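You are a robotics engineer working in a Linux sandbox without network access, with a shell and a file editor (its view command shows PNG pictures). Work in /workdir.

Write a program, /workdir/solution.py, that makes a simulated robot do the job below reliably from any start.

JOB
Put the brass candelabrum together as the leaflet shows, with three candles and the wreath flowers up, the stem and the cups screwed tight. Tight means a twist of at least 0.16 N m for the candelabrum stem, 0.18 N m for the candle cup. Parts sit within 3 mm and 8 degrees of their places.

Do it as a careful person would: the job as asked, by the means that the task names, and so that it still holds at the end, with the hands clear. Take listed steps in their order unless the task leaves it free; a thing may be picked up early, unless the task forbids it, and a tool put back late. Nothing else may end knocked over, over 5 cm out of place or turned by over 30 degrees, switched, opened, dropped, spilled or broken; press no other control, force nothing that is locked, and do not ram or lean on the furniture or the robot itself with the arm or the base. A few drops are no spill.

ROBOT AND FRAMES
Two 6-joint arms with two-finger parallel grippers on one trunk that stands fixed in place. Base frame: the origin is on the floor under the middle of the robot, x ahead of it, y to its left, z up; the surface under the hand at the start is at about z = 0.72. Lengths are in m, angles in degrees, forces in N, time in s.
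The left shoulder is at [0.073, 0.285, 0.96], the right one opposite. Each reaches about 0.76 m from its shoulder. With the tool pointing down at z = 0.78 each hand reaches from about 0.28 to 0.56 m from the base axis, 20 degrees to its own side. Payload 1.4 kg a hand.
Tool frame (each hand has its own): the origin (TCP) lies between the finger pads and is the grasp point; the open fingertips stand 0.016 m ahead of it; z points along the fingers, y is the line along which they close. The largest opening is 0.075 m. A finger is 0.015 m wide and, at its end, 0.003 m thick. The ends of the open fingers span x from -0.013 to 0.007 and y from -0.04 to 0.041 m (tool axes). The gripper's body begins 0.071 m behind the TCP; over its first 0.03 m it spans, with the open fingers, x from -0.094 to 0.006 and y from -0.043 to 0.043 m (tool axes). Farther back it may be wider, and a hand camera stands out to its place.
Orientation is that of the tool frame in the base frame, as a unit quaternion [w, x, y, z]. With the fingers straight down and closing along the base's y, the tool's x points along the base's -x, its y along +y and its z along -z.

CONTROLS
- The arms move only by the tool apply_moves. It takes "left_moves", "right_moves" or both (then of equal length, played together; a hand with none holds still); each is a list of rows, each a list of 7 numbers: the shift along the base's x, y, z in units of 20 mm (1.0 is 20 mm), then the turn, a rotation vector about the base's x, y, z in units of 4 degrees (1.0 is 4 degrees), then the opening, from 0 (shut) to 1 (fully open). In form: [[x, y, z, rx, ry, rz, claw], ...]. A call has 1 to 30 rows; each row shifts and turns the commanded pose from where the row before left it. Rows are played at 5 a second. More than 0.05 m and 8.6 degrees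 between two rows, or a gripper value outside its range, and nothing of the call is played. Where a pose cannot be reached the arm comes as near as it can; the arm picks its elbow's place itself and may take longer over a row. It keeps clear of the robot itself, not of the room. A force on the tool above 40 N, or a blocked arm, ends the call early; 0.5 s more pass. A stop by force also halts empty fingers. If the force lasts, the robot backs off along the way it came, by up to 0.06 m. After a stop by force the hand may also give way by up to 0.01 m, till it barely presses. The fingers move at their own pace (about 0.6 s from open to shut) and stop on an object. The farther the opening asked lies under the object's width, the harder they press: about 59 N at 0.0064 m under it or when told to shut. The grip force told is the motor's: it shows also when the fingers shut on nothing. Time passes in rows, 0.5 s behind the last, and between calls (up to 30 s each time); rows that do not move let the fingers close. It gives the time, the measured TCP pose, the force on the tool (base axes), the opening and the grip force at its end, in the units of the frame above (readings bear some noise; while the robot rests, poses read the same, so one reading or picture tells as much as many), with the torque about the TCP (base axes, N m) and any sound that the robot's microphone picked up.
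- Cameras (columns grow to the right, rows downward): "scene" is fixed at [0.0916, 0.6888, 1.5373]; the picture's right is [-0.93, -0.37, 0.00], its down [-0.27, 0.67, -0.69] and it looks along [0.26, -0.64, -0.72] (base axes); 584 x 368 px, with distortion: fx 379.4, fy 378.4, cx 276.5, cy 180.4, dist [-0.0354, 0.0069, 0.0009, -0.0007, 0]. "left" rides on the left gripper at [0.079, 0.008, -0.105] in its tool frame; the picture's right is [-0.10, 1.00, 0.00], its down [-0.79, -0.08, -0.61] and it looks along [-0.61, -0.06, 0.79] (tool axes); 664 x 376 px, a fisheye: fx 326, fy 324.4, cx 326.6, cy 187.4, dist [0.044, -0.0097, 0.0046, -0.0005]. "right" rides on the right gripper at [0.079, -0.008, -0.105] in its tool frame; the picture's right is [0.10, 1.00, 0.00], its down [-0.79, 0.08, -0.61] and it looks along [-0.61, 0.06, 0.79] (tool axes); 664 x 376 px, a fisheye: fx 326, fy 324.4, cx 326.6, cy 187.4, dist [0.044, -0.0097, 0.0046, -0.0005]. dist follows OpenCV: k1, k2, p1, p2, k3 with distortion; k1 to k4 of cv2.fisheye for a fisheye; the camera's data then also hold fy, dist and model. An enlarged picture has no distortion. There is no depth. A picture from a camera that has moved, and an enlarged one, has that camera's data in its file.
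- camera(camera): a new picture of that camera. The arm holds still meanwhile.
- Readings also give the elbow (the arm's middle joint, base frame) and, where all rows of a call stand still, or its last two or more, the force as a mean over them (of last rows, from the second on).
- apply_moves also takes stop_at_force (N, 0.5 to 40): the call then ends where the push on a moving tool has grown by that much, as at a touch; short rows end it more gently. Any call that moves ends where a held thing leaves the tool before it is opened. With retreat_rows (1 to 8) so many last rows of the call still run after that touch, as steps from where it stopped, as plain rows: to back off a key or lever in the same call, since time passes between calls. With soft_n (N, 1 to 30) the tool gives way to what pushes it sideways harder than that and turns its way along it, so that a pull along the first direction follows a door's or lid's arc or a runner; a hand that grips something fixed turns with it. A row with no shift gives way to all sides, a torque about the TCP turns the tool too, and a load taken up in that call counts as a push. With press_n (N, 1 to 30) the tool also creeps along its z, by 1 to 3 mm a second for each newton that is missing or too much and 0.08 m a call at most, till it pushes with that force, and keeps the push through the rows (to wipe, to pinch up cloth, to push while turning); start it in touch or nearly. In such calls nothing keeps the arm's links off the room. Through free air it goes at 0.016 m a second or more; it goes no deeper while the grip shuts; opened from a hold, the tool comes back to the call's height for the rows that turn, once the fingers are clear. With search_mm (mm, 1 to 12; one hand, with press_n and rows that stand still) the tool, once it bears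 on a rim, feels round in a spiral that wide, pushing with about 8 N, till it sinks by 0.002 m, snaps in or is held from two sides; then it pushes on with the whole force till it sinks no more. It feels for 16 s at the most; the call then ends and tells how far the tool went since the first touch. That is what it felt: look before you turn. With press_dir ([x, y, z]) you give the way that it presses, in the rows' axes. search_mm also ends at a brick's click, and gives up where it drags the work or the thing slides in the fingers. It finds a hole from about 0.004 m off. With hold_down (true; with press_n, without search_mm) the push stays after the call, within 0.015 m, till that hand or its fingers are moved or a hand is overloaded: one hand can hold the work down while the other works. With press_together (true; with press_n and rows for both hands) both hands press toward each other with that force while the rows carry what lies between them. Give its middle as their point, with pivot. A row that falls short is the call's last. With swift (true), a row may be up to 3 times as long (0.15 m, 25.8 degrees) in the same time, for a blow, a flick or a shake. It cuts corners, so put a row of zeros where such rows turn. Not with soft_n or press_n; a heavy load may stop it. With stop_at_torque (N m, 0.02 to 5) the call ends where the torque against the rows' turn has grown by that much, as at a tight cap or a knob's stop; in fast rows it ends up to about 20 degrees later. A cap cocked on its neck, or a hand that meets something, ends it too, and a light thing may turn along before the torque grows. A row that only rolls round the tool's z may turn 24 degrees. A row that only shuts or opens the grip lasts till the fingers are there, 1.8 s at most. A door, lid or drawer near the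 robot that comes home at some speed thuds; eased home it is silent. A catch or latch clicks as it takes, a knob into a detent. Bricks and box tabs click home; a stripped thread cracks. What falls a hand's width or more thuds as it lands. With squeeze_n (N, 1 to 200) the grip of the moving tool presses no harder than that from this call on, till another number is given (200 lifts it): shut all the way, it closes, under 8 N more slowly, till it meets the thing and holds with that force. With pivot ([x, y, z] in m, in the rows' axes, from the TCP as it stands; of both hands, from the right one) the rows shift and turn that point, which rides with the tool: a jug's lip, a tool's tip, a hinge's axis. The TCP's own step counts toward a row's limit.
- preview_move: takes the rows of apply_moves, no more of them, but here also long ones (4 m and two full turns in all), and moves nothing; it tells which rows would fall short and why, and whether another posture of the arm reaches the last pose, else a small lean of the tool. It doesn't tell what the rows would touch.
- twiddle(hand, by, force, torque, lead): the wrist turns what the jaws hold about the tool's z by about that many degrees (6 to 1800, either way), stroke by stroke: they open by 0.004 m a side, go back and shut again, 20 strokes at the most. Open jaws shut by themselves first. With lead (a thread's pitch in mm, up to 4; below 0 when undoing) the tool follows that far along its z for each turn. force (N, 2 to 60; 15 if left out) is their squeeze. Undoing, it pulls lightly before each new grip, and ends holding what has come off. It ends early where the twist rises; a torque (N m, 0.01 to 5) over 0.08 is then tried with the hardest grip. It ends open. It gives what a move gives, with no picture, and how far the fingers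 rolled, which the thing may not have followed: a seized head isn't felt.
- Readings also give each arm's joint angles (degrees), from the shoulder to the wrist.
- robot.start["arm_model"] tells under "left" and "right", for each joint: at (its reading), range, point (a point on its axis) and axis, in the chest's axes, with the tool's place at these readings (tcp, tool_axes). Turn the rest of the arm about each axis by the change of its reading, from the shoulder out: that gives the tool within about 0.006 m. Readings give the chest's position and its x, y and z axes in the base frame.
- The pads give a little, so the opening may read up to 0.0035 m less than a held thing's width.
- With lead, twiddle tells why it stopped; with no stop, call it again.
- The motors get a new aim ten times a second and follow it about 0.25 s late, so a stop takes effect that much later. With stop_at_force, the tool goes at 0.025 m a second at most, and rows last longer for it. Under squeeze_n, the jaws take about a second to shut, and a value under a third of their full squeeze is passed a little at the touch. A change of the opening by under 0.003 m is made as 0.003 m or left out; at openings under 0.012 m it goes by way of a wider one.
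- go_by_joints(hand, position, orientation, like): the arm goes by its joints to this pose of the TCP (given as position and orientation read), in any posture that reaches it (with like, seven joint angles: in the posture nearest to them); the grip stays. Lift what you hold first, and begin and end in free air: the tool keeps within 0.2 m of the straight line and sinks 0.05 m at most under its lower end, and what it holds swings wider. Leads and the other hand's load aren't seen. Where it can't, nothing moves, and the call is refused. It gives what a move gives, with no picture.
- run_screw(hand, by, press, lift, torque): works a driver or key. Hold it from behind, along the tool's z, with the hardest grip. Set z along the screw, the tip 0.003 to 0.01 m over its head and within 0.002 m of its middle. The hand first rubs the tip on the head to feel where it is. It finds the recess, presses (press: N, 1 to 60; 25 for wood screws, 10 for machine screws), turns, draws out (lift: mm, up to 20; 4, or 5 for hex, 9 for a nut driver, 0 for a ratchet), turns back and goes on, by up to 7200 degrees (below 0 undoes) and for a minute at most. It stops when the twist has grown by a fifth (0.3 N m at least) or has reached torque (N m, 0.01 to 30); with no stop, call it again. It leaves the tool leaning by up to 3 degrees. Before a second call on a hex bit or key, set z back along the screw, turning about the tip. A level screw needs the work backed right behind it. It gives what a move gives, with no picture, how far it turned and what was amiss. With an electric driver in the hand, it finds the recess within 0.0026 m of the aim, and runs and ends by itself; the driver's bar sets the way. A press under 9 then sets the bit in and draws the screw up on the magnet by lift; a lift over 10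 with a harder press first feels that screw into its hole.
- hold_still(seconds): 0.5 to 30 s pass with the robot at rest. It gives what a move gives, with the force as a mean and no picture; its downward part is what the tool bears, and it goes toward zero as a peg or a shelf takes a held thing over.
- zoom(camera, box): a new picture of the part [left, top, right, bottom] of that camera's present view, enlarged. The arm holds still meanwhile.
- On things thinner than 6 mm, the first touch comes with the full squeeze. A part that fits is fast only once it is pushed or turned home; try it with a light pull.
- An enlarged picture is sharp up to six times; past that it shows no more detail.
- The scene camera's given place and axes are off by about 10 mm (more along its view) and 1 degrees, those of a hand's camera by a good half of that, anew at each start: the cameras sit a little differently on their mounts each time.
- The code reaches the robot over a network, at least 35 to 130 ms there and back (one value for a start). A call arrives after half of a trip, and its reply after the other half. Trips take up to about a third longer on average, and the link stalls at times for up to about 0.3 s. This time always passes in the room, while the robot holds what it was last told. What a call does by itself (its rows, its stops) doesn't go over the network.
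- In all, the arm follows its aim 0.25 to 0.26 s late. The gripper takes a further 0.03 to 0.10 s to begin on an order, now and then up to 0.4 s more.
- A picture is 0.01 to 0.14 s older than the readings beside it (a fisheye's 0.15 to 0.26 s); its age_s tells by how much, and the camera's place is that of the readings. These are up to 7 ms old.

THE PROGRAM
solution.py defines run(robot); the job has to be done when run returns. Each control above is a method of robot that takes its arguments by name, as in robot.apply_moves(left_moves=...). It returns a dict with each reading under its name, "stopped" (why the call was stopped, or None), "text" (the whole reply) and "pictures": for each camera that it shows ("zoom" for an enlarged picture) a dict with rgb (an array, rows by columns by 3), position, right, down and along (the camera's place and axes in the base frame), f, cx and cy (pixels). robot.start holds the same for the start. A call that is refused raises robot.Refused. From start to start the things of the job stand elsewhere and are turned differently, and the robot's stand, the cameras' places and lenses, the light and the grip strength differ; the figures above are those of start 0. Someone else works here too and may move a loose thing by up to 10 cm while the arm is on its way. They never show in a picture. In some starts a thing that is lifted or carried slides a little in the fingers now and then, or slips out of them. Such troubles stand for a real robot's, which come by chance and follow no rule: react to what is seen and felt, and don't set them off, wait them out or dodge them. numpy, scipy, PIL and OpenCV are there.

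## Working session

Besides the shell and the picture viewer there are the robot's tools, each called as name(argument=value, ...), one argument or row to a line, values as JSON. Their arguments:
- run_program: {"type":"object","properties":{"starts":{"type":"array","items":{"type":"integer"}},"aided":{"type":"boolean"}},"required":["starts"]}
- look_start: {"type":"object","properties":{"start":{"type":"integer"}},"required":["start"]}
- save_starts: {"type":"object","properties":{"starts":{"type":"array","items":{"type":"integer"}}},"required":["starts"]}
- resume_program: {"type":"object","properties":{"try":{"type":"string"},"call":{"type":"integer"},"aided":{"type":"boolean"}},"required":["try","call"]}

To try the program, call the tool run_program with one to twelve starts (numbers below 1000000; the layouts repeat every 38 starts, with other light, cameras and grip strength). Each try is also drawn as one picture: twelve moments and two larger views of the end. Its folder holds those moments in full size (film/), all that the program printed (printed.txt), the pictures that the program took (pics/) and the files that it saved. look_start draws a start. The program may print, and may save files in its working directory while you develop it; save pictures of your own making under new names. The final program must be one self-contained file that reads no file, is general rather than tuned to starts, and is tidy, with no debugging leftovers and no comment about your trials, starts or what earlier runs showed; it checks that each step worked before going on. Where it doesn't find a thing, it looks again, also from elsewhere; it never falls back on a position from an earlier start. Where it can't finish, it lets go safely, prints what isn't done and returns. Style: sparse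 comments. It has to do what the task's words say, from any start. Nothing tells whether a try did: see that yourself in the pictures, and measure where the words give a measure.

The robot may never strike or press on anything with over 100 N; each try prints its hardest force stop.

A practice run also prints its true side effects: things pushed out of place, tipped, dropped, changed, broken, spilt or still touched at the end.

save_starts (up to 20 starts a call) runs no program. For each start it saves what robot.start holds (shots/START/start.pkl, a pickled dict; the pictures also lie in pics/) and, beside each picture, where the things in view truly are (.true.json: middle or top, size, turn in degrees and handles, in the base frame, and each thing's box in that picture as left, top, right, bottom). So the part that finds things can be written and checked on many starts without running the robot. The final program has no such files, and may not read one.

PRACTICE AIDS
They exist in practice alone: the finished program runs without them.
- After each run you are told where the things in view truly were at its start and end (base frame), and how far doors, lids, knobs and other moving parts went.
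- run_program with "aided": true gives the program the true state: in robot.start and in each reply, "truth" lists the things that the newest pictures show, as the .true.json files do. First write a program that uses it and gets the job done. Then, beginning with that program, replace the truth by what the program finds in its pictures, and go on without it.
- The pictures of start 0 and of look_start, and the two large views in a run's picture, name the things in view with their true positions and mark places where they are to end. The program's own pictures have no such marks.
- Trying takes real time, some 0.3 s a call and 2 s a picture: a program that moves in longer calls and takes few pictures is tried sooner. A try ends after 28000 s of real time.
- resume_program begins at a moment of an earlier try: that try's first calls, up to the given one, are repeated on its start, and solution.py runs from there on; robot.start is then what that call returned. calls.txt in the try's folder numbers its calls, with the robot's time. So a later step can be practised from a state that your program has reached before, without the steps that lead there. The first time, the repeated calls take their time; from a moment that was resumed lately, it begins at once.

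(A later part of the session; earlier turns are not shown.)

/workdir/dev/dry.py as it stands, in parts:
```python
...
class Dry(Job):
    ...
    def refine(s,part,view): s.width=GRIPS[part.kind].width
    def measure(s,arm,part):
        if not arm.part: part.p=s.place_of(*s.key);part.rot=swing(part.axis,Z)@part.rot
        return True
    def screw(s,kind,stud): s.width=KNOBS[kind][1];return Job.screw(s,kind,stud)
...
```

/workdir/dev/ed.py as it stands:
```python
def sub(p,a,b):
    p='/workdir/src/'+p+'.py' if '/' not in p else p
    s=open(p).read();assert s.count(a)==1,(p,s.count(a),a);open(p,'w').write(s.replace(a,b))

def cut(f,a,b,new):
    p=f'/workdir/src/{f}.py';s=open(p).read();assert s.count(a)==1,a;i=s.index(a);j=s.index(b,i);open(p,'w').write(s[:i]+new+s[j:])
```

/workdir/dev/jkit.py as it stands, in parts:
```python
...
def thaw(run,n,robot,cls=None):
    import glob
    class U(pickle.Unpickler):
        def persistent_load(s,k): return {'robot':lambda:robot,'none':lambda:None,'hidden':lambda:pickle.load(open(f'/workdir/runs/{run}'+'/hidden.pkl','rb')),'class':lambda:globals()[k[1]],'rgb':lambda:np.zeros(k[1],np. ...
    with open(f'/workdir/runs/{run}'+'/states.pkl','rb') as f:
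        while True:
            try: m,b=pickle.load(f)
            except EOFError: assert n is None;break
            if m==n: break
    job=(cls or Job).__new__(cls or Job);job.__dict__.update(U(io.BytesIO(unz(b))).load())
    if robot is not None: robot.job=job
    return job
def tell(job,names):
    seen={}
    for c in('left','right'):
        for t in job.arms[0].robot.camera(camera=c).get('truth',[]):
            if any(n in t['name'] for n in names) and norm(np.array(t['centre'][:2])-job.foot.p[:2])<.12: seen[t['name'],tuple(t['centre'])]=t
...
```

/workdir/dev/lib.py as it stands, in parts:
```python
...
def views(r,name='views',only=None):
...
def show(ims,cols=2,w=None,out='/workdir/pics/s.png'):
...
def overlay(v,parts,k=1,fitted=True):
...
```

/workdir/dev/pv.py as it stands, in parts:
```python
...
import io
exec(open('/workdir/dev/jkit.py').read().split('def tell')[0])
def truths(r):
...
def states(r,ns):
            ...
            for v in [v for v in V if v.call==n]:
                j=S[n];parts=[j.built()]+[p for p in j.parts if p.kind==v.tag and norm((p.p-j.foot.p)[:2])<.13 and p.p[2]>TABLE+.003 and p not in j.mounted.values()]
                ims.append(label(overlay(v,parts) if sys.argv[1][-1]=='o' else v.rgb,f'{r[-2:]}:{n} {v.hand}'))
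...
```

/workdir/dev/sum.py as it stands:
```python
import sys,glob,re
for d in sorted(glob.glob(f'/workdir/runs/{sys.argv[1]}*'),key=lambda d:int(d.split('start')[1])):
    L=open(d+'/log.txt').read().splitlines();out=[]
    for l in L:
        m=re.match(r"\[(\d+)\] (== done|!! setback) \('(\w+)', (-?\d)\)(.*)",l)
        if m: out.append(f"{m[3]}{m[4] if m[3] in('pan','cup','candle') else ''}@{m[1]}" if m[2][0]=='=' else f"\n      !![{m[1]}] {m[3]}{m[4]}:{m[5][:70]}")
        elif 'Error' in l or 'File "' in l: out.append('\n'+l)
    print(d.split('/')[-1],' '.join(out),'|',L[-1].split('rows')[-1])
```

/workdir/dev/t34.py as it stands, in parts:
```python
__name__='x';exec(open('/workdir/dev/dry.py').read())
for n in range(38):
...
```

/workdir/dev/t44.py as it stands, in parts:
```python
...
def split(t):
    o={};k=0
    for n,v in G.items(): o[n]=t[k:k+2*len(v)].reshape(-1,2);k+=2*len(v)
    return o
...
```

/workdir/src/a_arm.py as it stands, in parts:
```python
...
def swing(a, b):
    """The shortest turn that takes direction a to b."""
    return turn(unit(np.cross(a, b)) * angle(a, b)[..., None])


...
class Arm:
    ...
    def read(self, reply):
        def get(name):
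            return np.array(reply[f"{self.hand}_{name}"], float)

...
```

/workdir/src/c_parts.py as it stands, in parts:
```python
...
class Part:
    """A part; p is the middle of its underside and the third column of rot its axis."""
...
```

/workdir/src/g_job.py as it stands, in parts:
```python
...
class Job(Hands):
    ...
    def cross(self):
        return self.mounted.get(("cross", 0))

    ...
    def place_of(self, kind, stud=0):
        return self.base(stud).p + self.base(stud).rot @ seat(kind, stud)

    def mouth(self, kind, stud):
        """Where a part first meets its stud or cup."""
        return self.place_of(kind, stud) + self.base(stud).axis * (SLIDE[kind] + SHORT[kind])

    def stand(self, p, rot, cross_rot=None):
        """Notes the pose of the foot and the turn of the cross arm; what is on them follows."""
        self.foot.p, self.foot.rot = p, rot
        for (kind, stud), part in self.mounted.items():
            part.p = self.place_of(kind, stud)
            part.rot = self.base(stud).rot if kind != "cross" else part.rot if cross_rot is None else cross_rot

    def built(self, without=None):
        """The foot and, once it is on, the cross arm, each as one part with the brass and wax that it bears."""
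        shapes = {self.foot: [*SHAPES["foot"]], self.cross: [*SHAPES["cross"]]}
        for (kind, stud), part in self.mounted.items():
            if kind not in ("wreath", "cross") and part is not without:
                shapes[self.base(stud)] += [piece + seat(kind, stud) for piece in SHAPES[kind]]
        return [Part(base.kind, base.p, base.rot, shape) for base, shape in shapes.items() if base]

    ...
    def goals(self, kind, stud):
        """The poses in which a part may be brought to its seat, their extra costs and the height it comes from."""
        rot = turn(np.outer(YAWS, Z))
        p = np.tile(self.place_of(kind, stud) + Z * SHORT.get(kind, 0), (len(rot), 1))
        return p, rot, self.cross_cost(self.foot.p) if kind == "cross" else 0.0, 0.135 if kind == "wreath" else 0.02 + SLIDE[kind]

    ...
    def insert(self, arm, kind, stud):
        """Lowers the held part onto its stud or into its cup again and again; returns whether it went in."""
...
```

```bash
cd /workdir && cat src/d_plan.py src/e_find.py
```

```text
# ---------------------------------------------------------------- keeping clear

Solid = collections.namedtuple("Solid", "centre rot half round")


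def box(centre, half, rot=np.eye(3)):
    return Solid(np.array(centre, float), rot, np.array(half, float), False)


def drum(a, b, radius):
    return Solid((a + b) / 2, swing(Z, (b - a) * np.sign((b - a)[2] + 1e-9)), np.array([radius, radius, norm(b - a) / 2]), True)


BULK = {
    "foot": [(62, 0, 6), (34, 6, 12), (28, 12, 15), (22, 15, 18), (16, 18, 24), (4, 24, 36)],
    "stem": [(14.5, 0, 50), (13, 50, 75), (4, 75, 104)],
    "cup": [(11, 0, 9), (14.8, 9, 36)],
    "pan": [(26.7, 0, 11)],
    "candle": [(11, 0, 113), (2, 113, 123)],
    "wreath": [(60, 0, 21)],
    "cross": [(13, 0, 20)],
}
FRAME = [box((0, 0, 0.84), (0.165, 0.432, 0.055)), drum(np.array([-0.04, 0, 0.89]), np.array([-0.04, 0, 1.7]), 0.05)]


def solids_of(part):
    solids = [drum(part.at(a * MM), part.at(b * MM), r * MM) for r, a, b in BULK[part.kind]]
    if part.kind == "wreath":
        solids = [drum(p, p + 0.021 * part.axis, 0.016) for p in ring(part.p, part.axis, 0.046, 14)]
    if part.kind == "cross":
        solids += [box(part.at(0.003), np.array([40, 7, 13]) * MM, part.rot), box(part.at(-0.026), np.array([93, 7, 16]) * MM, part.rot)]
        for end in (part.p + s * SPAN * part.rot[:, 0] for s in (1, -1)):
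            solids += [drum(end + a * MM * part.axis, end + b * MM * part.axis, r * MM) for r, a, b in [(12, -19, -4), (4, -4, 8)]]
    return solids


def distance(points, solids, cap=0.03):
    """From each point to the nearest solid, up to the cap."""
    flat = points.reshape(-1, 3)
    out = np.full(len(flat), cap)
    columns = np.ascontiguousarray(flat.T, np.float32)
    low, high = columns.min(1), columns.max(1)
    for s in solids:
        reach = np.abs(s.rot) @ s.half + cap
        if (s.centre - reach > high).any() or (s.centre + reach < low).any():
            continue
        near = np.flatnonzero(np.abs(columns[1] - np.float32(s.centre[1])) < reach[1])
        for k in (0, 2):
            near = near[np.abs(columns[k, near] - s.centre[k]) < reach[k]]
        d = np.abs((flat[near] - s.centre) @ s.rot)
        d = np.c_[np.hypot(d[:, 0], d[:, 1]), d[:, 2]] - s.half[1:] if s.round else d - s.half
        out[near] = np.minimum(out[near], norm(np.maximum(d, 0)) + np.minimum(d.max(1), 0))
    return out.reshape(points.shape[:-1])


def finger_skin():
    depth, back, thick = np.array([(-70, -95, 26), (-52, -95, 22), (-47, -66, 19), (-38, -47, 16), (-15, -25, 7), (0, -14, 5), (15, -4, 3)]).T
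    points = []
    for z in (15, 7, -1, -10, -20, -30, -39, -47, -52, -68):
        x0 = np.interp(z, depth, back)
        xs = np.linspace(x0, 8, int((8 - x0) / (8 - z / 6)) + 2)
        points += [(x, y, z, 1 + (15 - z) / 20) for x in xs for y in (0, np.interp(z, depth, thick))]
    return np.array(points) * MM


def palm_skin():
    points = [*CAMERA_BODY, *CAMERA_BODY[::2] * [1, 0, 1]]
    for piece in PALM:
        low, high = piece.min(0), piece.max(0)
        grid = np.array(list(itertools.product(*[np.linspace(a, b, int((b - a) / 0.03) + 2) for a, b in zip(low, high)])))
        points += list(grid[(np.isclose(grid, low) | np.isclose(grid, high)).any(1)])
    return np.c_[points, np.full(len(points), 0.006)]


FINGER_SKIN, PALM_SKIN = finger_skin(), palm_skin()


def hand_skin(gap, held=None):
    """Points on the hand, and on a part given in the tool's frame, each with the room it needs."""
    finger = FINGER_SKIN + [0, gap / 2, 0, 0]
    skin = [finger, finger * [1, -1, 1, 1], PALM_SKIN]
    if held is not None:
        points = np.vstack([np.linspace(*np.split(piece, 2), 9).reshape(-1, 3) for piece in held.pieces()])
        points = points[np.unique(np.round(points / 0.012), axis=0, return_index=True)[1]]
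        skin.append(np.c_[points, np.zeros(len(points))])
    return np.vstack(skin)


def links(arm, q):
    """Middle points along the arm's links, and their radii."""
    p, rot, points, axes = arm.chain.frames(q)
    wrist = p - rot @ [0.044, 0, 0.1663]
    fore = points[..., 3, :] - points[..., 2, :]
    knee = points[..., 2, :] + 0.2 * fore + 0.05 * unit(np.cross(fore, axes[..., 2, :]))
    return np.stack([points[..., 1, :], points[..., 2, :], knee, points[..., 3, :], wrist], -2), [0.05, 0.05, 0.046, 0.044]


def arm_solids(arm, q=None, grown=0.008):
    q = arm.q if q is None else q
    p, rot = arm.chain.pose(q)
    joints, radii = links(arm, q)
    solids = [drum(a - r * 0.7 * unit(b - a), b + r * 0.7 * unit(b - a), r + grown) for a, b, r in zip(joints, joints[1:], radii)]
    for piece in finger_pieces(arm.gap) + PALM + [CAMERA_BODY]:
        solids.append(box(p + rot @ (piece.min(0) + piece.max(0)) / 2, np.ptp(piece, axis=0) / 2 + grown, rot))
    return solids


def clearance(arm, q, solids, skin, table=True):
    """How much room each posture leaves between the arm and the solids; the fingertips may ignore the table."""
    q = np.asarray(q)

    def spread(posture):
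        p, rot = arm.chain.pose(posture)
        return p[..., None, :] + skin[:, :3] @ np.swapaxes(rot, -1, -2)

    points = spread(q)
    room = np.minimum(distance(points, solids), points[..., 2] - TABLE + (0 if table else skin[:, 3] < 0.0025))
    if points[..., 0].min() < 0.22:
        room = np.minimum(room, distance(spread(q - arm.zero), FRAME))
    joints, _ = links(arm, q)
    beads = np.concatenate([np.linspace(joints[..., k, :], joints[..., k + 1, :], n, axis=-2) for k, n in [(1, 2), (2, 7), (3, 3)]], -2)
    return np.minimum((room - skin[:, 3]).min(-1), np.minimum(distance(beads, [*solids, *FRAME], 0.08), beads[..., 2] - TABLE).min(-1) - 0.05)


def strain(q, room):
    """How awkward postures are."""
    return 0.3 * norm((q - EASY) * [0.5, 0.5, 0.7, 0.5, 0.9, 0.6]) + np.clip(1 - room / (14 * DEG), 0, 2) ** 2


EASY = np.array([15, 25, 95, 55, 90, 0]) * DEG


def route(arm, goal, solids, skin, room=0.018):
    """Waypoints to a posture that keep clear of the solids, or None."""
    rng = np.random.default_rng(0)
    ends = np.array([arm.q, goal])
    least = np.minimum(clearance(arm, ends, solids, skin) - 0.002, room)
    p, rot = arm.chain.pose(ends)
    shifts = np.r_[[Z * h for h in (0.04, 0.09, 0.16, 0.24)], rng.normal([-0.04, 0, 0.1], 0.06, (16, 3))]
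    lifted, reach = arm.solve(p[:, None] + shifts, np.broadcast_to(rot[:, None], (2, len(shifts), 3, 3)))
    between = ends[0] + rng.random((40, 1)) * (ends[1] - ends[0]) + rng.normal([0, -0.35, -0.1, 0, 0, 0], 0.3, (40, 6))
    spare = np.vstack([lifted[reach > 2 * DEG], np.clip(between, LOW + 5 * DEG, HIGH - 5 * DEG), PARK])
    nodes = np.vstack([ends, spare[clearance(arm, spare, solids, skin) > room]])
    at = arm.chain.pose(nodes)[0]
    cost = norm(at[:, None] - at) + 0.1 * norm(nodes[:, None] - nodes) + 0.05
    checked = set()
    for _ in range(150):
        length, before = sparse.csgraph.dijkstra(np.where(np.isinf(cost), 0, cost), indices=0, return_predecessors=True)
        if np.isinf(length[1]):
            break
        chain = [1]
        while chain[-1]:
            chain.append(before[chain[-1]])
        for i, j in set(zip(chain, chain[1:])) - checked:
            path = np.linspace(nodes[i], nodes[j], int(cost[i, j] / 0.018) + 2)
            away = norm(arm.chain.pose(path)[0][:, None] - p)
            if (clearance(arm, path, solids, skin) < np.minimum((least + 0.25 * away).min(1), room)).any():
                cost[i, j] = cost[j, i] = np.inf
                break
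            checked.add((i, j))
        else:
            return nodes[chain[-2::-1]]
    return route(arm, goal, solids, skin, room / 2) if room > 0.006 else None


def viewpoints(arm, target, solids, skin, elevations, rng, n=6000):
    """Postures from which the hand's camera sees the target, with the directions it looks in."""
    bearing, elevation, away = rng.uniform(-np.pi, np.pi, n), rng.uniform(*elevations, n) * DEG, rng.uniform(0.17, 0.38, n)
    along = heading(bearing) * np.cos(elevation)[:, None] - Z * np.sin(elevation)[:, None]
    own = unit(np.c_[rng.uniform(-0.3, 0.3, n), rng.uniform(-0.38, -0.24, n), np.ones(n)])
    rot = turn(along * rng.uniform(-np.pi, np.pi, (n, 1))) @ swing(own, along) @ arm.eye_rot.T
    q, room = arm.solve(target - along * away[:, None] - rot @ arm.eye, rot)
    cost = strain(q, room) + 4 * away
    k = np.flatnonzero(room > 3 * DEG)
    if len(k):
        k = k[clearance(arm, q[k], solids, skin) > 0.016]
    return q[k], along[k], cost[k]


def in_sight(eyes, points, solids):
    """The share of the points that each eye sees past the solids."""
    toward = eyes[:, None] - points
    beads = points[:, None] + toward[:, :, None] * np.linspace(0.05, 0.9, 24)[:, None] ** 1.3
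    return (distance(beads, solids, 0.004).min(-1) > 0.001).mean(1)


def rate(arm, p, rot, solids, skin, extra=0.0, rise=0.04, most=240):
    """The cost of each tool pose that is to be reached from above: infinite where it can't be."""
    q, room = arm.solve(p + np.linspace(0, rise, int(rise / 0.045) + 2)[:, None, None] * Z, rot)
    room = room.min(0)
    first = np.where(room > 2 * DEG, strain(q[0], room) + extra, np.inf)
    order = np.argsort(first)[:np.isfinite(first).sum()]
    cost = np.full(len(p), np.inf)
    for start in range(0, len(order), most):
        k = order[start:start + most]
        k = k[clearance(arm, q[0, k], solids, skin) > -0.0045]
        if len(k):
            free = np.minimum(clearance(arm, q[0, k], solids, skin, table=False), clearance(arm, q[1:, k], solids, skin).min(0))
            cost[k] = np.where(free > -0.0045, first[k] + 0.7 * np.maximum(1 - free / 0.007, 0) ** 2 - 700 * np.minimum(free, 0), np.inf)
        if (cost < first[order[start]] + 1).sum() > most / 12:
            break
    return cost


# ---------------------------------------------------------------- finding the things

CELL = 0.002
GRID = np.stack(np.meshgrid(np.arange(0.11, 0.76, CELL), np.arange(-0.62, 0.7, CELL), TABLE, indexing="ij"), -1)[:, :, 0]
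GOLD, GREEN, WOOD, CLOTH = range(4)
COUNTS = {"foot": 1, "wreath": 1, "cross": 1, "stem": 1, "candle": 3, "pan": 3, "cup": 3}
SIZES = {"foot": 0.062, "stem": 0.055, "wreath": 0.06, "cross": 0.1, "pan": 0.028, "cup": 0.024, "candle": 0.06}
# Per kind and whether it lies: the height it rests at, the slices (mm) that show it, the step of the turns tried.
POSES = {
    ("foot", False): (0.0, (5,), 360), ("wreath", False): (0.0, (14,), 360), ("cross", False): (0.062, (26, 52, 72), 4),
    ("stem", True): (0.0145, (14,), 8), ("stem", False): (0.0, (14, 52, 72), 360), ("pan", False): (0.0, (8,), 360),
    ("candle", True): (0.011, (14,), 8), ("candle", False): (0.006, (52, 95), 360),
    ("cup", True): (0.0145, (14,), 15), ("cup", False): (0.0, (14, 26), 360),
}


def lying(yaw):
    along = heading(np.asarray(yaw, float))
    return np.stack([Z + 0 * along, np.cross(along, Z), along], -1)


def lies(part):
    return bool(abs(part.axis[2]) < 0.5)


def flipped(part):
    """The part turned end for end."""
    return Part(part.kind, part.at(part.height), part.rot * [1, -1, -1])


def at_rest(part, shift=0.005):
    return spread_of(shift, 3e-4, 0.003, 0.2 if part.kind == "cross" or part.axis[2] < 0.98 else 1e-3)


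def footprint(pieces, corner=GRID[0, 0], size=GRID.shape[:2]):
    mask = np.zeros(size, np.uint8)
    for piece in pieces:
        paint(mask, (piece - corner)[:, 1::-1] / CELL)
    return mask > 0


def patches(mask, least):
    labels, count = ndimage.label(mask)
    return [cells for cells in (GRID[labels == k] for k in range(1, count + 1)) if len(cells) >= least]


def box_around(cells, height):
    centre, size, yaw = cv2.minAreaRect(np.float32(cells[:, :2]))
    return box([*centre, TABLE + height / 2], np.r_[np.add(size, CELL), height] / 2, turn(Z * yaw * DEG))


class Scan:
    """Level slices above the table: in each cell the share of the views that show gold, green, wood or cloth."""

    def __init__(self, views, hidden, screens=(), doubt=5e-4):
        self.views, self.doubt, self.layers, self.slices = views, doubt, [], {}
        for v in views:
            image = balanced(v)
            red, green, blue = np.moveaxis(image, -1, 0)
            white, yellow, leaf = np.percentile(blue[::4, ::4], 80), yellowness(image), leafy(image)
            wood = (red > 1.13 * green) & (green < 0.6 * white) & ((yellow < 0.25) | (red > 1.6 * green))
            covered = hidden[v.hand].astype(np.uint8)
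            for piece in screens:
                if ((piece - v.p) @ v.rot[:, 2]).min() > 0.03:
                    paint(covered, v.project(piece))
            seen = cv2.dilate(covered, np.ones((7, 7), np.uint8)) == 0
            seen[[0, -1]] = seen[:, [0, -1]] = False
            colours = np.stack([(yellow > 0.25) & ~leaf, leaf, wood, (np.abs(yellow) < 0.07) & (blue > 0.5 * white)], -1)
            self.layers.append(((colours & seen[..., None]).astype(np.uint8) * 255, seen.astype(np.uint8) * 255))
        self.wood = patches(ndimage.binary_opening(self.slice(8)[..., WOOD] > 0.55, iterations=3), 150)

    def slice(self, mm):
        if mm not in self.slices:
            total, count = np.zeros(GRID.shape[:2] + (4,), np.float32), np.zeros(GRID.shape[:2], np.float32)
            for v, (colours, seen) in zip(self.views, self.layers):
                points = GRID + Z * mm * MM
                far = norm(points - v.p)
                near = (far < 0.6) & (v.p[2] - points[..., 2] > 0.35 * far)
                pixels = v.project(points[near])
                total[near] += sample(colours, pixels)
                count[near] += sample(seen, pixels)
            self.slices[mm] = total / np.maximum(count, 500)[..., None]
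        return self.slices[mm]

    def guesses(self, kind, flat):
        """The places where the slices look most like a part at rest, each with its likeness."""
        height, levels, step = POSES[kind, flat]
        n = int(SIZES[kind] / CELL) + 8
        yaws = np.arange(0, 360 if kind == "stem" else 180, step) * DEG
        models = [Part(kind, Z * height, lying(yaw) if flat else turn(Z * yaw)) for yaw in yaws]
        likeness = np.zeros((len(yaws),) + GRID.shape[:2], np.float32)
        for model, score in zip(models, likeness):
            model.p[:2] -= model.middle[:2]
            for mm in levels:
                cut = [piece for piece in model.pieces() if piece[:, 2].min() <= mm * MM <= piece[:, 2].max()]
                inside = footprint(cut, -np.full(3, n * CELL), (2 * n + 1,) * 2)
                away = ndimage.distance_transform_edt(~inside)
                band = (away > 1.5) & (away < 4.5)
                image = np.ascontiguousarray(self.slice(mm)[..., GREEN if kind == "wreath" else GOLD])
                score += cv2.filter2D(image, -1, np.float32(inside / inside.sum() - band / band.sum())) / len(levels)
        best = likeness.max(0)
        for i, j in np.argwhere((best == ndimage.maximum_filter(best, 15)) & (best > 0.25)):
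            model = models[likeness[:, i, j].argmax()]
            yield float(best[i, j]), Part(kind, GRID[i, j] + model.p, model.rot)

    def nearest(self, part):
        def cost(v):
            hidden = not v.inside(v.project(part.middle), 15) or blocked(v.p, part.middle[None], v.hands, 0.002)[0]
            return norm(v.p - part.middle) + 0.15 * (1 - unit(v.p - part.middle)[2]) + hidden

        return sorted(self.views, key=cost)[:6]

    def propped(self, part):
        """Whether a small part may be leaning on a wooden holder."""
        return (part.kind == "pan" or lies(part)) and any(norm((cells - part.middle)[:, :2]).min() < 0.036 for cells in self.wood)

    def check(self, guess, others):
        """The pose near a guess that fits the views best, and how well it does."""
        views = self.nearest(guess)
        if guess.kind == "wreath":
            return (0.8 if fit_flowers(guess, views, at_rest(guess)) >= 3 else 0.4), guess
        others = [other for other in others if norm(other.middle - guess.middle) < 0.16]
        starts = [guess, flipped(guess)] if guess.kind == "cup" or guess.kind == "candle" and lies(guess) else [guess]
        trials = [(part, at_rest(part), 0.0 if part.axis[2] > -0.5 else 0.05) for part in starts]
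        if self.propped(guess):
            trials += [(Part(part.kind, part.p + Z * 0.004, part.rot), spread_of(0.005, 0.005, 0.2, 0.2), 0.06) for part in starts]
        loose = leeway([self.doubt] * len(views))
        scores = [fit([part], views, [spread], others, 0.005, 7, loose).shares[0] - handicap for part, spread, handicap in trials]
        log("   check", guess.kind, np.round(scores, 2), trials[np.argmax(scores)][0].middle)
        return max(scores), trials[np.argmax(scores)][0]

    def parts(self, wanted, known=()):
        """Up to so many loose parts of each kind."""
        found = []
        guesses = [pair for kind, flat in POSES if wanted[kind] for pair in self.guesses(kind, flat)]
        for likeness, guess in sorted(guesses, key=lambda pair: -pair[0] - 3 * SIZES[pair[1].kind]):
            solids = [solid for part in (*found, *known) for solid in solids_of(part)]
            if sum(part.kind == guess.kind for part in found) < wanted[guess.kind] and distance(guess.middle, solids) > 0.004:
                score, part = self.check(guess, [*found, *known])
                log("  guess", guess.kind, round(likeness, 2), round(score, 2))
                if score > 0.35 and likeness + score > 1.05:
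                    found.append(part)
        return found

    def near_edge(self):
        """How far ahead the table begins, on the right and on the left."""
        cloth = self.slice(0)[..., CLOTH]
        return [GRID[(cloth[:, np.abs(GRID[0, :, 1] - y) < 0.15].mean(1) > 0.4).argmax(), 0, 0] for y in (-0.27, 0.27)]

    def holders(self, parts):
        """Solids for the wooden things; their heights follow from what they hold."""
        crosses = [part for part in parts if part.kind == "cross"]
        solids = [drum(cross.at(-0.06), cross.at(0.016), 0.012) for cross in crosses]
        for cells in self.wood:
            slab = box_around(cells, 0.2)
            if any(part.kind == "candle" and distance(part.p + Z * 0.02, [slab]) < -0.008 for part in parts):
                solids.append(box_around(cells, 0.026))
            elif any(norm((cells - cross.p)[:, :2]).max() < 0.1 for cross in crosses):
                solids.append(box_around(cells, 0.012))
            else:
                solids.append(box_around(cells, 0.008 if slab.centre[1] < 0.25 else 0.13))
        return solids

    def clutter(self, parts):
        """Solids for the yellow things that are none of the parts."""
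        known = ndimage.binary_dilation(footprint([piece for part in parts for piece in part.pieces()]), iterations=3)
        known |= ndimage.binary_dilation(footprint([piece for part in parts for piece in part.pieces() if piece[:, 2].max() > TABLE + 0.04]), iterations=6)
        solids, standing = [], ~known
        for mm, top in ((14, 0.024), (26, 0.045), (52, 0.07), (72, 0.095), (95, 0.14)):
            standing = standing & (self.slice(mm)[..., GOLD] > 0.75)
            solids += [box_around(cells, top) for cells in patches(standing, 12 if mm < 20 else 40)]
            standing = ndimage.binary_dilation(standing, iterations=3) & ~known
        return solids


def leaflet(points):
    """A solid for the leaflet, which leans back and bears most of the points found above the table."""
    points = points[(points[:, 2] > TABLE + 0.025) & (norm(points - [0.65, 0.25, 0.85]) < 0.4)]
    rots = turn(np.outer(np.arange(-30, 30, 0.5) * DEG, Z)) @ turn(Y * 30 * DEG)
    depths = points @ rots[:, :, 0].T
    on = np.abs(depths - np.median(depths, 0)) < 0.004
    k = on.sum(0).argmax()
    own = points[on[:, k]] @ rots[k]
    centre = rots[k] @ (own.min(0) + own.max(0)) / 2
    return box(centre + rots[k][:, 2] * (0.85 - centre[2]) / rots[k][2, 2], (0.007, np.ptp(own[:, 1]) / 2 + 0.05, 0.165), rots[k])


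def surroundings(edges, parts):
    """Solids for the neighbours' easels across the table, and for what stands on both sides."""
    rot = turn(Z * (edges[0] - edges[1]) / 0.54)
    ys = [part.middle[1] for part in parts]
    return [box(rot @ (np.mean(edges) + 0.605, 0, TABLE), (0.2, 1, 0.012), rot),
            box(rot @ (np.mean(edges) + 0.628, 0, 0.85), (0.2, 1, 0.14), rot),
            box((0.5, min(min(ys) - 0.06, -0.46) - 0.3, 0.74), (0.4, 0.3, 0.035)),
            box((0.5, max(max(ys) + 0.12, 0.5) + 0.3, 0.78), (0.3, 0.3, 0.07))]


def recalibrate(arms, views, parts, effect, covariance):
    """Improves the calibration by the outlines of parts that rest at known heights."""
    covariance = 9 * covariance
    doubt = effect @ covariance @ effect.T + leeway([4e-4] * len(views))
    fit(parts, views, [at_rest(part, 0.01) for part in parts], rounds=7, loose=doubt)
    moved = np.concatenate([np.r_[v.fitted[0] - v.p, turn_of(v.fitted[1] @ v.rot.T)] for v in views])
    correct(arms, views, covariance @ effect.T @ np.linalg.solve(doubt, moved))
```

```bash
cd /workdir && cat dev/lib.py; cat dev/shape.py dev/t44.py; cat dev/e60.py; df -h /workdir | tail -1; du -sh runs
```

```text
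import glob,pickle,sys,os
for _f in sorted(glob.glob('/workdir/src/*.py')): exec(compile(open(_f).read(),_f,'exec'),globals())
np.set_printoptions(precision=4,suppress=True,linewidth=150)
def rundir(r): return f'/workdir/runs/{r}' if 'start' in r else sorted(glob.glob(f'/workdir/runs/{r}*'))[-1]
def views(r,name='views',only=None):
    out=[]
    for fn in sorted(glob.glob(rundir(r)+f'/{name}*.pkl')):
        f=open(fn,'rb')
        while True:
            try: d=pickle.load(f)
            except EOFError: break
            if only and not only(d): continue
            v=View.__new__(View)
            if d['rgb'].ndim<3: d['rgb']=cv2.imdecode(d['rgb'],1)
            v.__dict__.update(d);out.append(v)
            if hasattr(v,'hands') and v.hands[0].shape[1]==3: v.hands=[ConvexHull(k).equations for k in v.hands]
    return out
def poly(im,uv,col=(255,0,255),k=1):
    cv2.polylines(im,[np.round(((uv+.5)*k-.5)*16).astype(np.int32)],False,col,1,cv2.LINE_AA,4)
def dots(im,uv,col=(255,0,255),k=1):
    for u in np.reshape(uv,(-1,2)):
        u=np.round((u+.5)*k-.5).astype(int)
        if 0<=u[0]<im.shape[1] and 0<=u[1]<im.shape[0]: im[u[1],u[0]]=col
def show(ims,cols=2,w=None,out='/workdir/pics/s.png'):
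    ims=[np.dstack([i]*3) if i.ndim==2 else i for i in ims]
    W=w or max(i.shape[1] for i in ims)
    ims=[cv2.resize(i,(W,int(i.shape[0]*W/i.shape[1])),interpolation=cv2.INTER_AREA if W<i.shape[1] else cv2.INTER_CUBIC) for i in ims]
    rows=[]
    for k in range(0,len(ims),cols):
        r=ims[k:k+cols];H=max(i.shape[0] for i in r)
        r=np.hstack([np.pad(i,((0,H-i.shape[0]),(0,0),(0,0))) for i in r]);rows.append(np.pad(r,((0,0),(0,W*cols-r.shape[1]),(0,0))))
    cv2.imwrite(out,np.vstack(rows)[...,::-1])
def rect(v,o,u,w,ur,wr,s,grid=5,gamma=1):
    """plane o+a*u+b*w, ranges in mm, s px/mm"""
    a,b=np.meshgrid(np.arange(ur[0],ur[1],1/s),np.arange(wr[1],wr[0],-1/s))
    im=sample(v.rgb,v.project(np.array(o)+MM*(a[...,None]*np.array(u)+b[...,None]*np.array(w))))
    im=(255*(im/255.)**gamma).astype(np.uint8);g=im.copy()
    for k in range(-400,400,grid):
        x=int(round((k-ur[0])*s));y=int(round((wr[1]-k)*s))
        cv2.line(g,(x,0),(x,im.shape[0]),(0,255,255));cv2.line(g,(0,y),(im.shape[1],y),(0,255,255))
    im=cv2.addWeighted(im,.72,g,.28,0)
    for k in range(-400,400,2*grid):
        cv2.putText(im,str(k),(int((k-ur[0])*s)-6,10),0,.35,(255,0,255));cv2.putText(im,str(k),(0,int((wr[1]-k)*s)+4),0,.35,(255,0,255))
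    return im
def overlay(v,parts,k=1,fitted=True):
    im=cv2.resize(v.rgb,None,fx=k,fy=k,interpolation=cv2.INTER_CUBIC) if k!=1 else v.rgb.copy()
    p,r=v.p,v.rot
    if fitted and hasattr(v,'fitted'): v.p,v.rot=v.fitted
    for part in parts:
        P,uv,nn,_=outline(v,part.pieces(),pitch=3/k);b=blocked(v.p,P,v.hands,.0012)
        dots(im,uv[~b],(255,0,255),k);dots(im,uv[b],(0,255,255),k)
    v.p,v.rot=p,r
    return im
def rehand(V):
    for v in V:
        if not hasattr(v,'hands'): v.hands=hand_pieces(v.tcp,v.tool,v.gap,True)
    return V
import inspect
_s=open('/workdir/src/c_parts.py').read();_s=_s[_s.index('def outline('):_s.index('def find_edges(')]
exec(_s.replace('def outline(','def outline2(').replace('np.zeros((0, 6))','np.zeros((0, 9))').replace('np.full(len(k), i)]','np.full(len(k), i),first[i]+order[k],first[i]+order[k+1],(at - run[k]) / norm(edges[k])]').replace('found[free, 5].astype(int)','found[free, 5].astype(int),found[free,6:]'))
def refine_shape(make,theta,sig,scenes,its=5):
    """make(theta)->dict name->pieces; scenes: (parts with .name, views, spreads, others)"""
    t0=theta.copy()
    for it in range(its):
        sh=make(theta);D=[make(theta+.01*e) for e in np.eye(len(theta))]
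        dv={k:np.stack([(np.vstack(d[k])-np.vstack(sh[k]))/.01 for d in D],-1) for k in sh}
        H=np.diag(sig**-2.);g=-H@(theta-t0);al=[]
        for parts,vs,spreads,others in scenes:
            for p in parts: p.shape=sh[p.name]
            L=leeway([2e-3]*len(vs));m=fit(parts,vs,spreads,others,.002,5,L);n=len(parts)
            dV=np.concatenate([dv[p.name] for p in parts]);owners=np.repeat(np.arange(n),[len(p.shape) for p in parts]);J=[];R=[];W=[]
            for k,v in enumerate(vs):
                home=v.p,v.rot;v.p,v.rot=v.fitted
                P,uv,nn,src,e=outline2(v,[q for p in parts for q in p.pieces()],[q for o in others for q in o.pieces()],3)
                ok=~blocked(v.p,P,v.hands,.002);P,uv,nn,src,e=(a[ok] for a in(P,uv,nn,src,e))
                if len(P)>6:
                    pull=np.stack([((v.project(P+1e-4*a)-uv)*nn).sum(1)/1e-4 for a in np.eye(3)],1);pm=norm(pull)
                    s,c=find_edges(v,uv,nn,int(max(3,np.median(pm)*(.0015 if it<3 else .0007))))
                    d=dV[e[:,0].astype(int)]*(1-e[:,2])[:,None,None]+dV[e[:,1].astype(int)]*e[:,2][:,None,None]
                    j=np.zeros((len(P),6*(n+len(vs))))
                    for i,p in enumerate(parts):
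                        o=owners[src]==i;j[o,6*i:6*i+6]=np.c_[pull,np.cross(P-p.middle,pull)][o]
                    j[:,6*(n+k):6*(n+k)+6]=-np.c_[pull,np.cross(P-v.p,pull)];no=.5+pm*1e-4
                    J.append(np.c_[np.einsum('ni,nip->np',pull,d),j]);R.append(s);W.append(c/(1+(s/no/(3 if it<3 else 1.2))**2)/(no*2.5)**2);al.append((s/pm*1e3)[c>.3])
                v.p,v.rot=home
            J,R,W=np.vstack(J),np.concatenate(R),np.concatenate(W);A=J.T*W@J;b=J.T@(W*R);q=len(theta)
            B=np.linalg.inv(A[q:,q:]+np.linalg.inv(linalg.block_diag(*spreads,L)))
            H=H+A[:q,:q]-A[:q,q:]@B@A[q:,:q];g=g+b[:q]
            if it in(0,its-1): print(np.round(m.shares,2),end=' ')
        theta=theta+np.linalg.solve(H,g);al=np.concatenate(al);print('it',it,'median abs mm',np.median(abs(al)).round(3))
    return theta,np.sqrt(np.diag(np.linalg.inv(H)))
exec(open('/workdir/dev/pv.py').read().split("if __name__")[0]);exec(open('/workdir/dev/shape.py').read())
r='051_start3';V=views(r);j=states(r,[286])[286];others=[o for o in j.parts if o.kind in('wreath','cup','pan') and o is not j.arms[0].part]
A=[v for v in V if v.tag=='crossall']
G=dict(stem=[(13, 0), (13, 5), (8, 12), (9, 19), (14.5, 28), (14.5, 43.5), (7.5, 60), (7.5, 65), (13, 69.5), (13, 73)],stud=[(3.7, 73), (3.7, 102.5), (3.1, 104.5)],
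 hub=[(11, 0), (13, 3), (13, 17), (11, 20)],br=BRANCH,bowl=[(5, -19), (11.7, -9.5), (11.7, -4)],os=[(3.8, -4), (3.8, 5), (3.1, 7)],misc=[(4.5,88)])
th=np.concatenate([np.ravel(v) for v in G.values()]).astype(float)
def split(t):
    o={};k=0
    for n,v in G.items(): o[n]=t[k:k+2*len(v)].reshape(-1,2);k+=2*len(v)
    return o
def make(t):
    o=split(t);r,sp=o['misc'][0]
    return dict(trunk=SHAPES['foot']+[q+Z*.024 for q in lathe(o['stem'])+lathe(o['stud'])],cross=lathe(o['hub'])+[p for s in(1,-1) for p in tube([(s*x,0,z) for x,z in o['br']],r)+lathe(o['bowl'],s*sp*X)+lathe(o['os'],s*sp*X)])
sig=np.full(len(th),.7);o=split(sig);o['stem'][[0,-1],1]=.01;o['hub'][[0,-1],1]=.01;o['stud'][0,1]=.01;o['br'][0,0]=.01
tr=Part('foot',j.foot.p,j.foot.rot);cr=Part('cross',j.place_of('cross'),j.foot.rot);tr.name='trunk';cr.name='cross'
th,sd=refine_shape(make,th,sig,[([tr,cr],A,[j.steadiness(),spread_of(.002,.002,.03,.05)],others)],6)
for n,v in split(th).items(): print(n,[tuple(a) for a in np.round(v,1).tolist()]);print('   sd',np.round(split(sd)[n].ravel(),1))
print((cr.p-tr.p)@tr.rot*1e3,tr.p,tr.axis)
FROM,CALL='050_start3',236
def tilt_of(job,arm):
    r=arm.robot.camera(camera=arm.hand)
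    t=min([t for t in r['truth'] if t['name']=='drip pan'],key=lambda t:norm(np.array(t['centre'])-arm.p))
    return t['tilt'],t['yaw'],t['centre'],t['foot_top_z']
def orbit(job,arms,centre,radius,n,tag,el=(10,65)):
    for arm in arms:
        if not arm.other.part: job.park(arm.other)
        used=[]
        for k in range(n):
            job.watch(arm,centre[None],el,job.parts,lambda along:6*np.max([along@u for u in used],0)**8 if used else 0)
            used.append(unit(centre-arm.camera()[0]))
            keep([arm.zoom(centre,radius)],tag)
def main(robot):
    job=thaw(FROM,CALL,robot)
    orbit(job,job.arms,job.place_of('cross')-Z*.01,.11,8,'crossall')
    for force,wall in ((60,0),(20,0),(60,1),(60,0)):
        GRIPS['pan']=GRIPS['pan']._replace(force=force)
        if wall:
            arm=job.arms[1];job.park(arm.other);arm.grip(.018)
            rot=downward(np.arctan2(-arm.rot[1,0],-arm.rot[0,0]));p=part.p+rot[:,1]*.025+Z*.0185
            arm.move(p+Z*.03,rot,rest=2);job.refine(part,arm.zoom(part.middle,.045));p=part.p+rot[:,1]*.025+Z*.0185
            arm.move(p,rot,step=.01,rest=1);arm.move(p,rot,rest=1);arm.grip(0,60);arm.wait(3);log('wall gap',arm.gap,arm.p-p)
            arm.part,arm.origin,arm.hold=part,part.copy(),part.within(*arm.pose);arm.move(p+Z*.04,rot,rest=2);log('wall',arm.gap,tilt_of(job,arm))
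            keep([arm.zoom(part.middle,.05)],'wall');GRIPS["pan"]=GRIPS["pan"]._replace(width=-1)
        else:
            arm=job.fetch('pan',0);part=arm.part
            keep([arm.zoom(part.middle,.04)],'held')
        goals=job.goals('pan',0);job.park(arm.other);job.bring(arm,job.goal_for(arm,*goals),goals[-1])
        job.carry(arm,job.mouth('pan',0)+Z*.012,step=.012,rest=1);job.second_view(arm,'pan',0);job.measure(arm,part)
        if force==20: orbit(job,[arm.other],job.mouth('pan',0),.045,8,'hover',(5,50))
        job.carry(arm,job.mouth('pan',0)+Z*.008,rest=1);rot=arm.rot;p0=arm.p+job.mouth('pan',0)-part.p
        log('TEST',force,wall,arm.gap,tilt_of(job,arm))
        for dx in (.004,-.004):
            for d in (3,6,10):
                arm.move(p0+rot[:,0]*dx+Z*.005,rot,step=.004,rest=1);arm.move(p0+rot[:,0]*dx-Z*d*MM,rot,step=.002,rest=1,free=False)
                log('  press',dx,d,np.round((arm.p-p0)@rot*1e3,1),arm.force,arm.gap,tilt_of(job,arm))
                keep([h.zoom(part.middle,.04) for h in job.arms],'press')
        arm.move(p0+Z*.03,rot);job.set_down(arm,arm.origin)
        GRIPS["pan"]=GRIPS["pan"]._replace(width=.053)
/dev/vda        252G  2.4G   79G   3% /
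822M	runs
```

```bash
cd /workdir && python3 - <<'E'
import sys;sys.path.insert(0,'dev')
from ed import *
sub('dev/dry.py','''    def measure(s,arm,part):
        if not arm.part: part.p=s.place_of(*s.key);part.rot=swing(part.axis,Z)@part.rot
        return True''','''    def measure(s,arm,part,stud,views=None,doubt=1):
        if not arm.part: part.p=s.place_of(*s.key);part.rot=swing(part.axis,Z)@part.rot
        return np.eye(3)*1e-8''')
sub('dev/pv.py','parts=[j.built()]+','parts=j.built()+')
sub('dev/jkit.py','''    if robot is not None: robot.job=job
''','''    if robot is not None: robot.job=job
    if not hasattr(job,'site'):
        job.site=Part('foot',job.foot.p)
        if job.cross: job.cross.rot=job.foot.rot
        job.stand(job.site.p,job.site.rot)
''')
sub('g_job','SHORT.get(kind, 0)','SHORT[kind]')
E
time python3 dev/dry.py q 0 1 3
```

```text
0 done 13 40 s {'rows': 5328, 'calls': 442} moved [ 0.43 -0.04] restage ['cup'] room ['pan', 'cup'] watch 12 [] 
1 done 13 41 s {'rows': 5355, 'calls': 417} moved [ 0.34 -0.03] restage ['stem', 'cup'] room ['pan'] watch 12 [] 
3 done 13 20 s {'rows': 5037, 'calls': 392} moved [0.38 0.02] restage [] room ['pan'] watch 12 [] 
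real	1m41.263s
user	1m41.251s
sys	0m0.768s
```

```bash
cd /workdir && python3 dev/sum.py 050 | grep -v '^      ' | cut -c1-200
```

```text
050_start0 foot@76 stem@180 wreath@216 
050_start1 
050_start2 foot@60 stem@160 wreath@187 cross@245 
050_start3 foot@74 stem@172 wreath@198 cross@236 
050_start4 foot@76 stem@205 wreath@232 
050_start5 foot@75 stem@182 
050_start6 foot@75 stem@168 wreath@206 cross@231 
050_start7 foot@75 stem@240 wreath@278 cross@301 pan1@324 
050_start8 foot@60 stem@140 wreath@164 cross@196 
050_start9 
050_start10 foot@75 stem@161 wreath@190 cross@213 
050_start11 foot@75 
```

```bash
cd /workdir && cat > dev/t46.py <<'E'
exec(open('/workdir/dev/pv.py').read().split("if __name__")[0])
import time
r='051_start3';V=views(r)
print([(v.call,v.tag,v.hand[0]) for v in V if v.tag!='crossall'])
P=[v for v in V if v.tag in('pan','press')];S=states(r,{v.call for v in P});ims=[]
for n in sorted(S)[:9]:
    j=S[n];j.site=Part('foot',j.foot.p);j.cross.rot=j.foot.rot;j.stand(j.site.p,j.site.rot)
    arm=next(a for a in j.arms if a.part);vs=[v for v in P if v.call==n];t=time.time()
    c=j.measure(arm,arm.part,0,vs);print(n,round(time.time()-t,1),np.round((arm.part.p-j.mouth('pan',0))*1e3,1))
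    if len(ims)<6: ims+=[overlay(v,j.built()+[arm.part]) for v in vs]
show(ims,3,600)
E
python3 dev/t46.py
```

```text
[(282, 'held', 'l'), (287, 'pan', 'l'), (287, 'pan', 'r'), (294, 'press', 'l'), (294, 'press', 'r'), (299, 'press', 'l'), (299, 'press', 'r'), (304, 'press', 'l'), (304, 'press', 'r'), (309, 'press', 'l'), (309, 'press', 'r'), (314, 'press', 'l'), (314, 'press', 'r'), (319, 'press', 'l'), (319, 'press', 'r'), (339, 'held', 'l'), (344, 'pan', 'l'), (344, 'pan', 'r')]
  measure pan 2 [0.7  0.43 0.74] 7.6 sd [1.  1.1 0.4] hold [-1.   0.   1.5] [ 0.  -0.6 -0. ] base [-5.2  7.9 10.1] [ 1.1  1.  -0.3]
287 1.0 [ 1.3  6.2 10.3]
  measure pan 2 [0.77 0.36 0.32] 5.9 sd [1.1 0.9 1.6] hold [ 1.2 -0.1 -0.8] [-0.5  9.7  0.3] base [-1.5  9.4  1.8] [ 0.8 -0.7 -0.8]Traceback (most recent call last):
  File "/workdir/dev/t46.py", line 9, in <module>
    c=j.measure(arm,arm.part,0,vs);print(n,round(time.time()-t,1),np.round((arm.part.p-j.mouth('pan',0))*1e3,1))
  File "/workdir/src/g_job.py", line 179, in measure
    raise Lost("the candelabrum is not where it was")
Lost: the candelabrum is not where it was
```

```bash
cd /workdir && cat > dev/t46.py <<'E'
exec(open('/workdir/dev/pv.py').read().split("if __name__")[0])
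import time
r='051_start3';V=views(r)
P=[v for v in V if v.tag in('pan','press')];S=states(r,{v.call for v in P}|{286});ims=[]
j0=S.pop(286);j0.site=Part('foot',j0.foot.p);j0.cross.rot=j0.foot.rot;j0.stand(j0.site.p,j0.site.rot)
for n in sorted(S)[:9]:
    j=S[n];j.site=j0.site;j.stand(j0.foot.p,j0.foot.rot,j0.cross.rot)
    arm=next(a for a in j.arms if a.part);vs=[v for v in P if v.call==n];t=time.time()
    try: c=j.measure(arm,arm.part,0,vs)
    except Lost as e: print(e)
    print(n,round(time.time()-t,1),np.round((arm.part.p-j.mouth('pan',0))*1e3,1));j0=j
    if len(ims)<6: ims+=[overlay(v,j.built()+[arm.part]) for v in vs]
show(ims,3,600)
E
python3 dev/t46.py
```

```text
  measure pan 2 [0.67 0.49 0.9 ] 3.2 sd [0.4 0.5 0.3] hold [-0.2  0.   0.2] [ 0.2 -0.1 -0. ] base [ 2.7 -0.7  0.7] [-1.1  0.2  0. ]
287 0.3 [-1.5  2.7 10.8]
  measure pan 2 [0.78 0.85 0.87] 3.6 sd [0.3 0.4 0.3] hold [ 1.  -0.1 -0.4] [-0.7  9.4  0.3] base [-2.2  0.8 -2.1] [ 0.6 -0.2 -0.1]
294 0.3 [ 8.2 -7.7 -0.7]
  measure pan 2 [0.74 0.84 0.9 ] 7.9 sd [0.3 0.4 0.3] hold [ 2.8 -0.3 -2. ] [-1.1 33.9  0.8] base [ 0.2 -0.1  0. ] [-0.1  0.1 -0.1]
299 0.7 [ 6.8 -6.9 -2.8]
  measure pan 2 [0.48 0.9  0.91] 10.3 sd [1.  1.  1.5] hold [ 2.3 -0.2  0.3] [-2.2 43.7  1.2] base [-0.7  0.3 -0.2] [ 0.5  2.1 -0.1]
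304 3.3 [ 9.8 -8.9 -9.1]
  measure pan 2 [0.26 0.88 0.88] 4.5 sd [2.4 2.  3.1] hold [-7.7  0.8 -0.7] [0.4 8.7 0.1] base [ 0.7 -0.7  0.8] [-0.6 -2.1 -0. ]
309 3.5 [ 9.  -7.4 -5.3]
  measure pan 2 [0.32 0.84 0.87] 5.9 sd [2.4 2.  3.1] hold [-2.9  0.3 -1.1] [ 0.2 25.3  0.4] base [ 0.1 -0.2 -0.5] [ 0.1 -0.  -0. ]
314 3.4 [ 9.2 -7.3 -5.6]
  measure pan 2 [0.37 0.9  0.91] 9.5 sd [2.4 2.  3.1] hold [-1.1 -1.   4.3] [-2.  37.6  1.1] base [-0.2  0.4  0.4] [ 0.6  2.9 -0.2]
319 3.3 [ 14.1 -13.2 -13.4]
  measure pan 2 [0.65 0.95 0.94] 3.2 sd [0.3 0.5 0.3] hold [0.3 0.7 0.8] [ 0.5 -0.2 -0.1] base [ 1.2 -1.  -0.5] [-1.2 -2.7 -0.1]
344 0.3 [ 7.5 -6.4  4.6]
```

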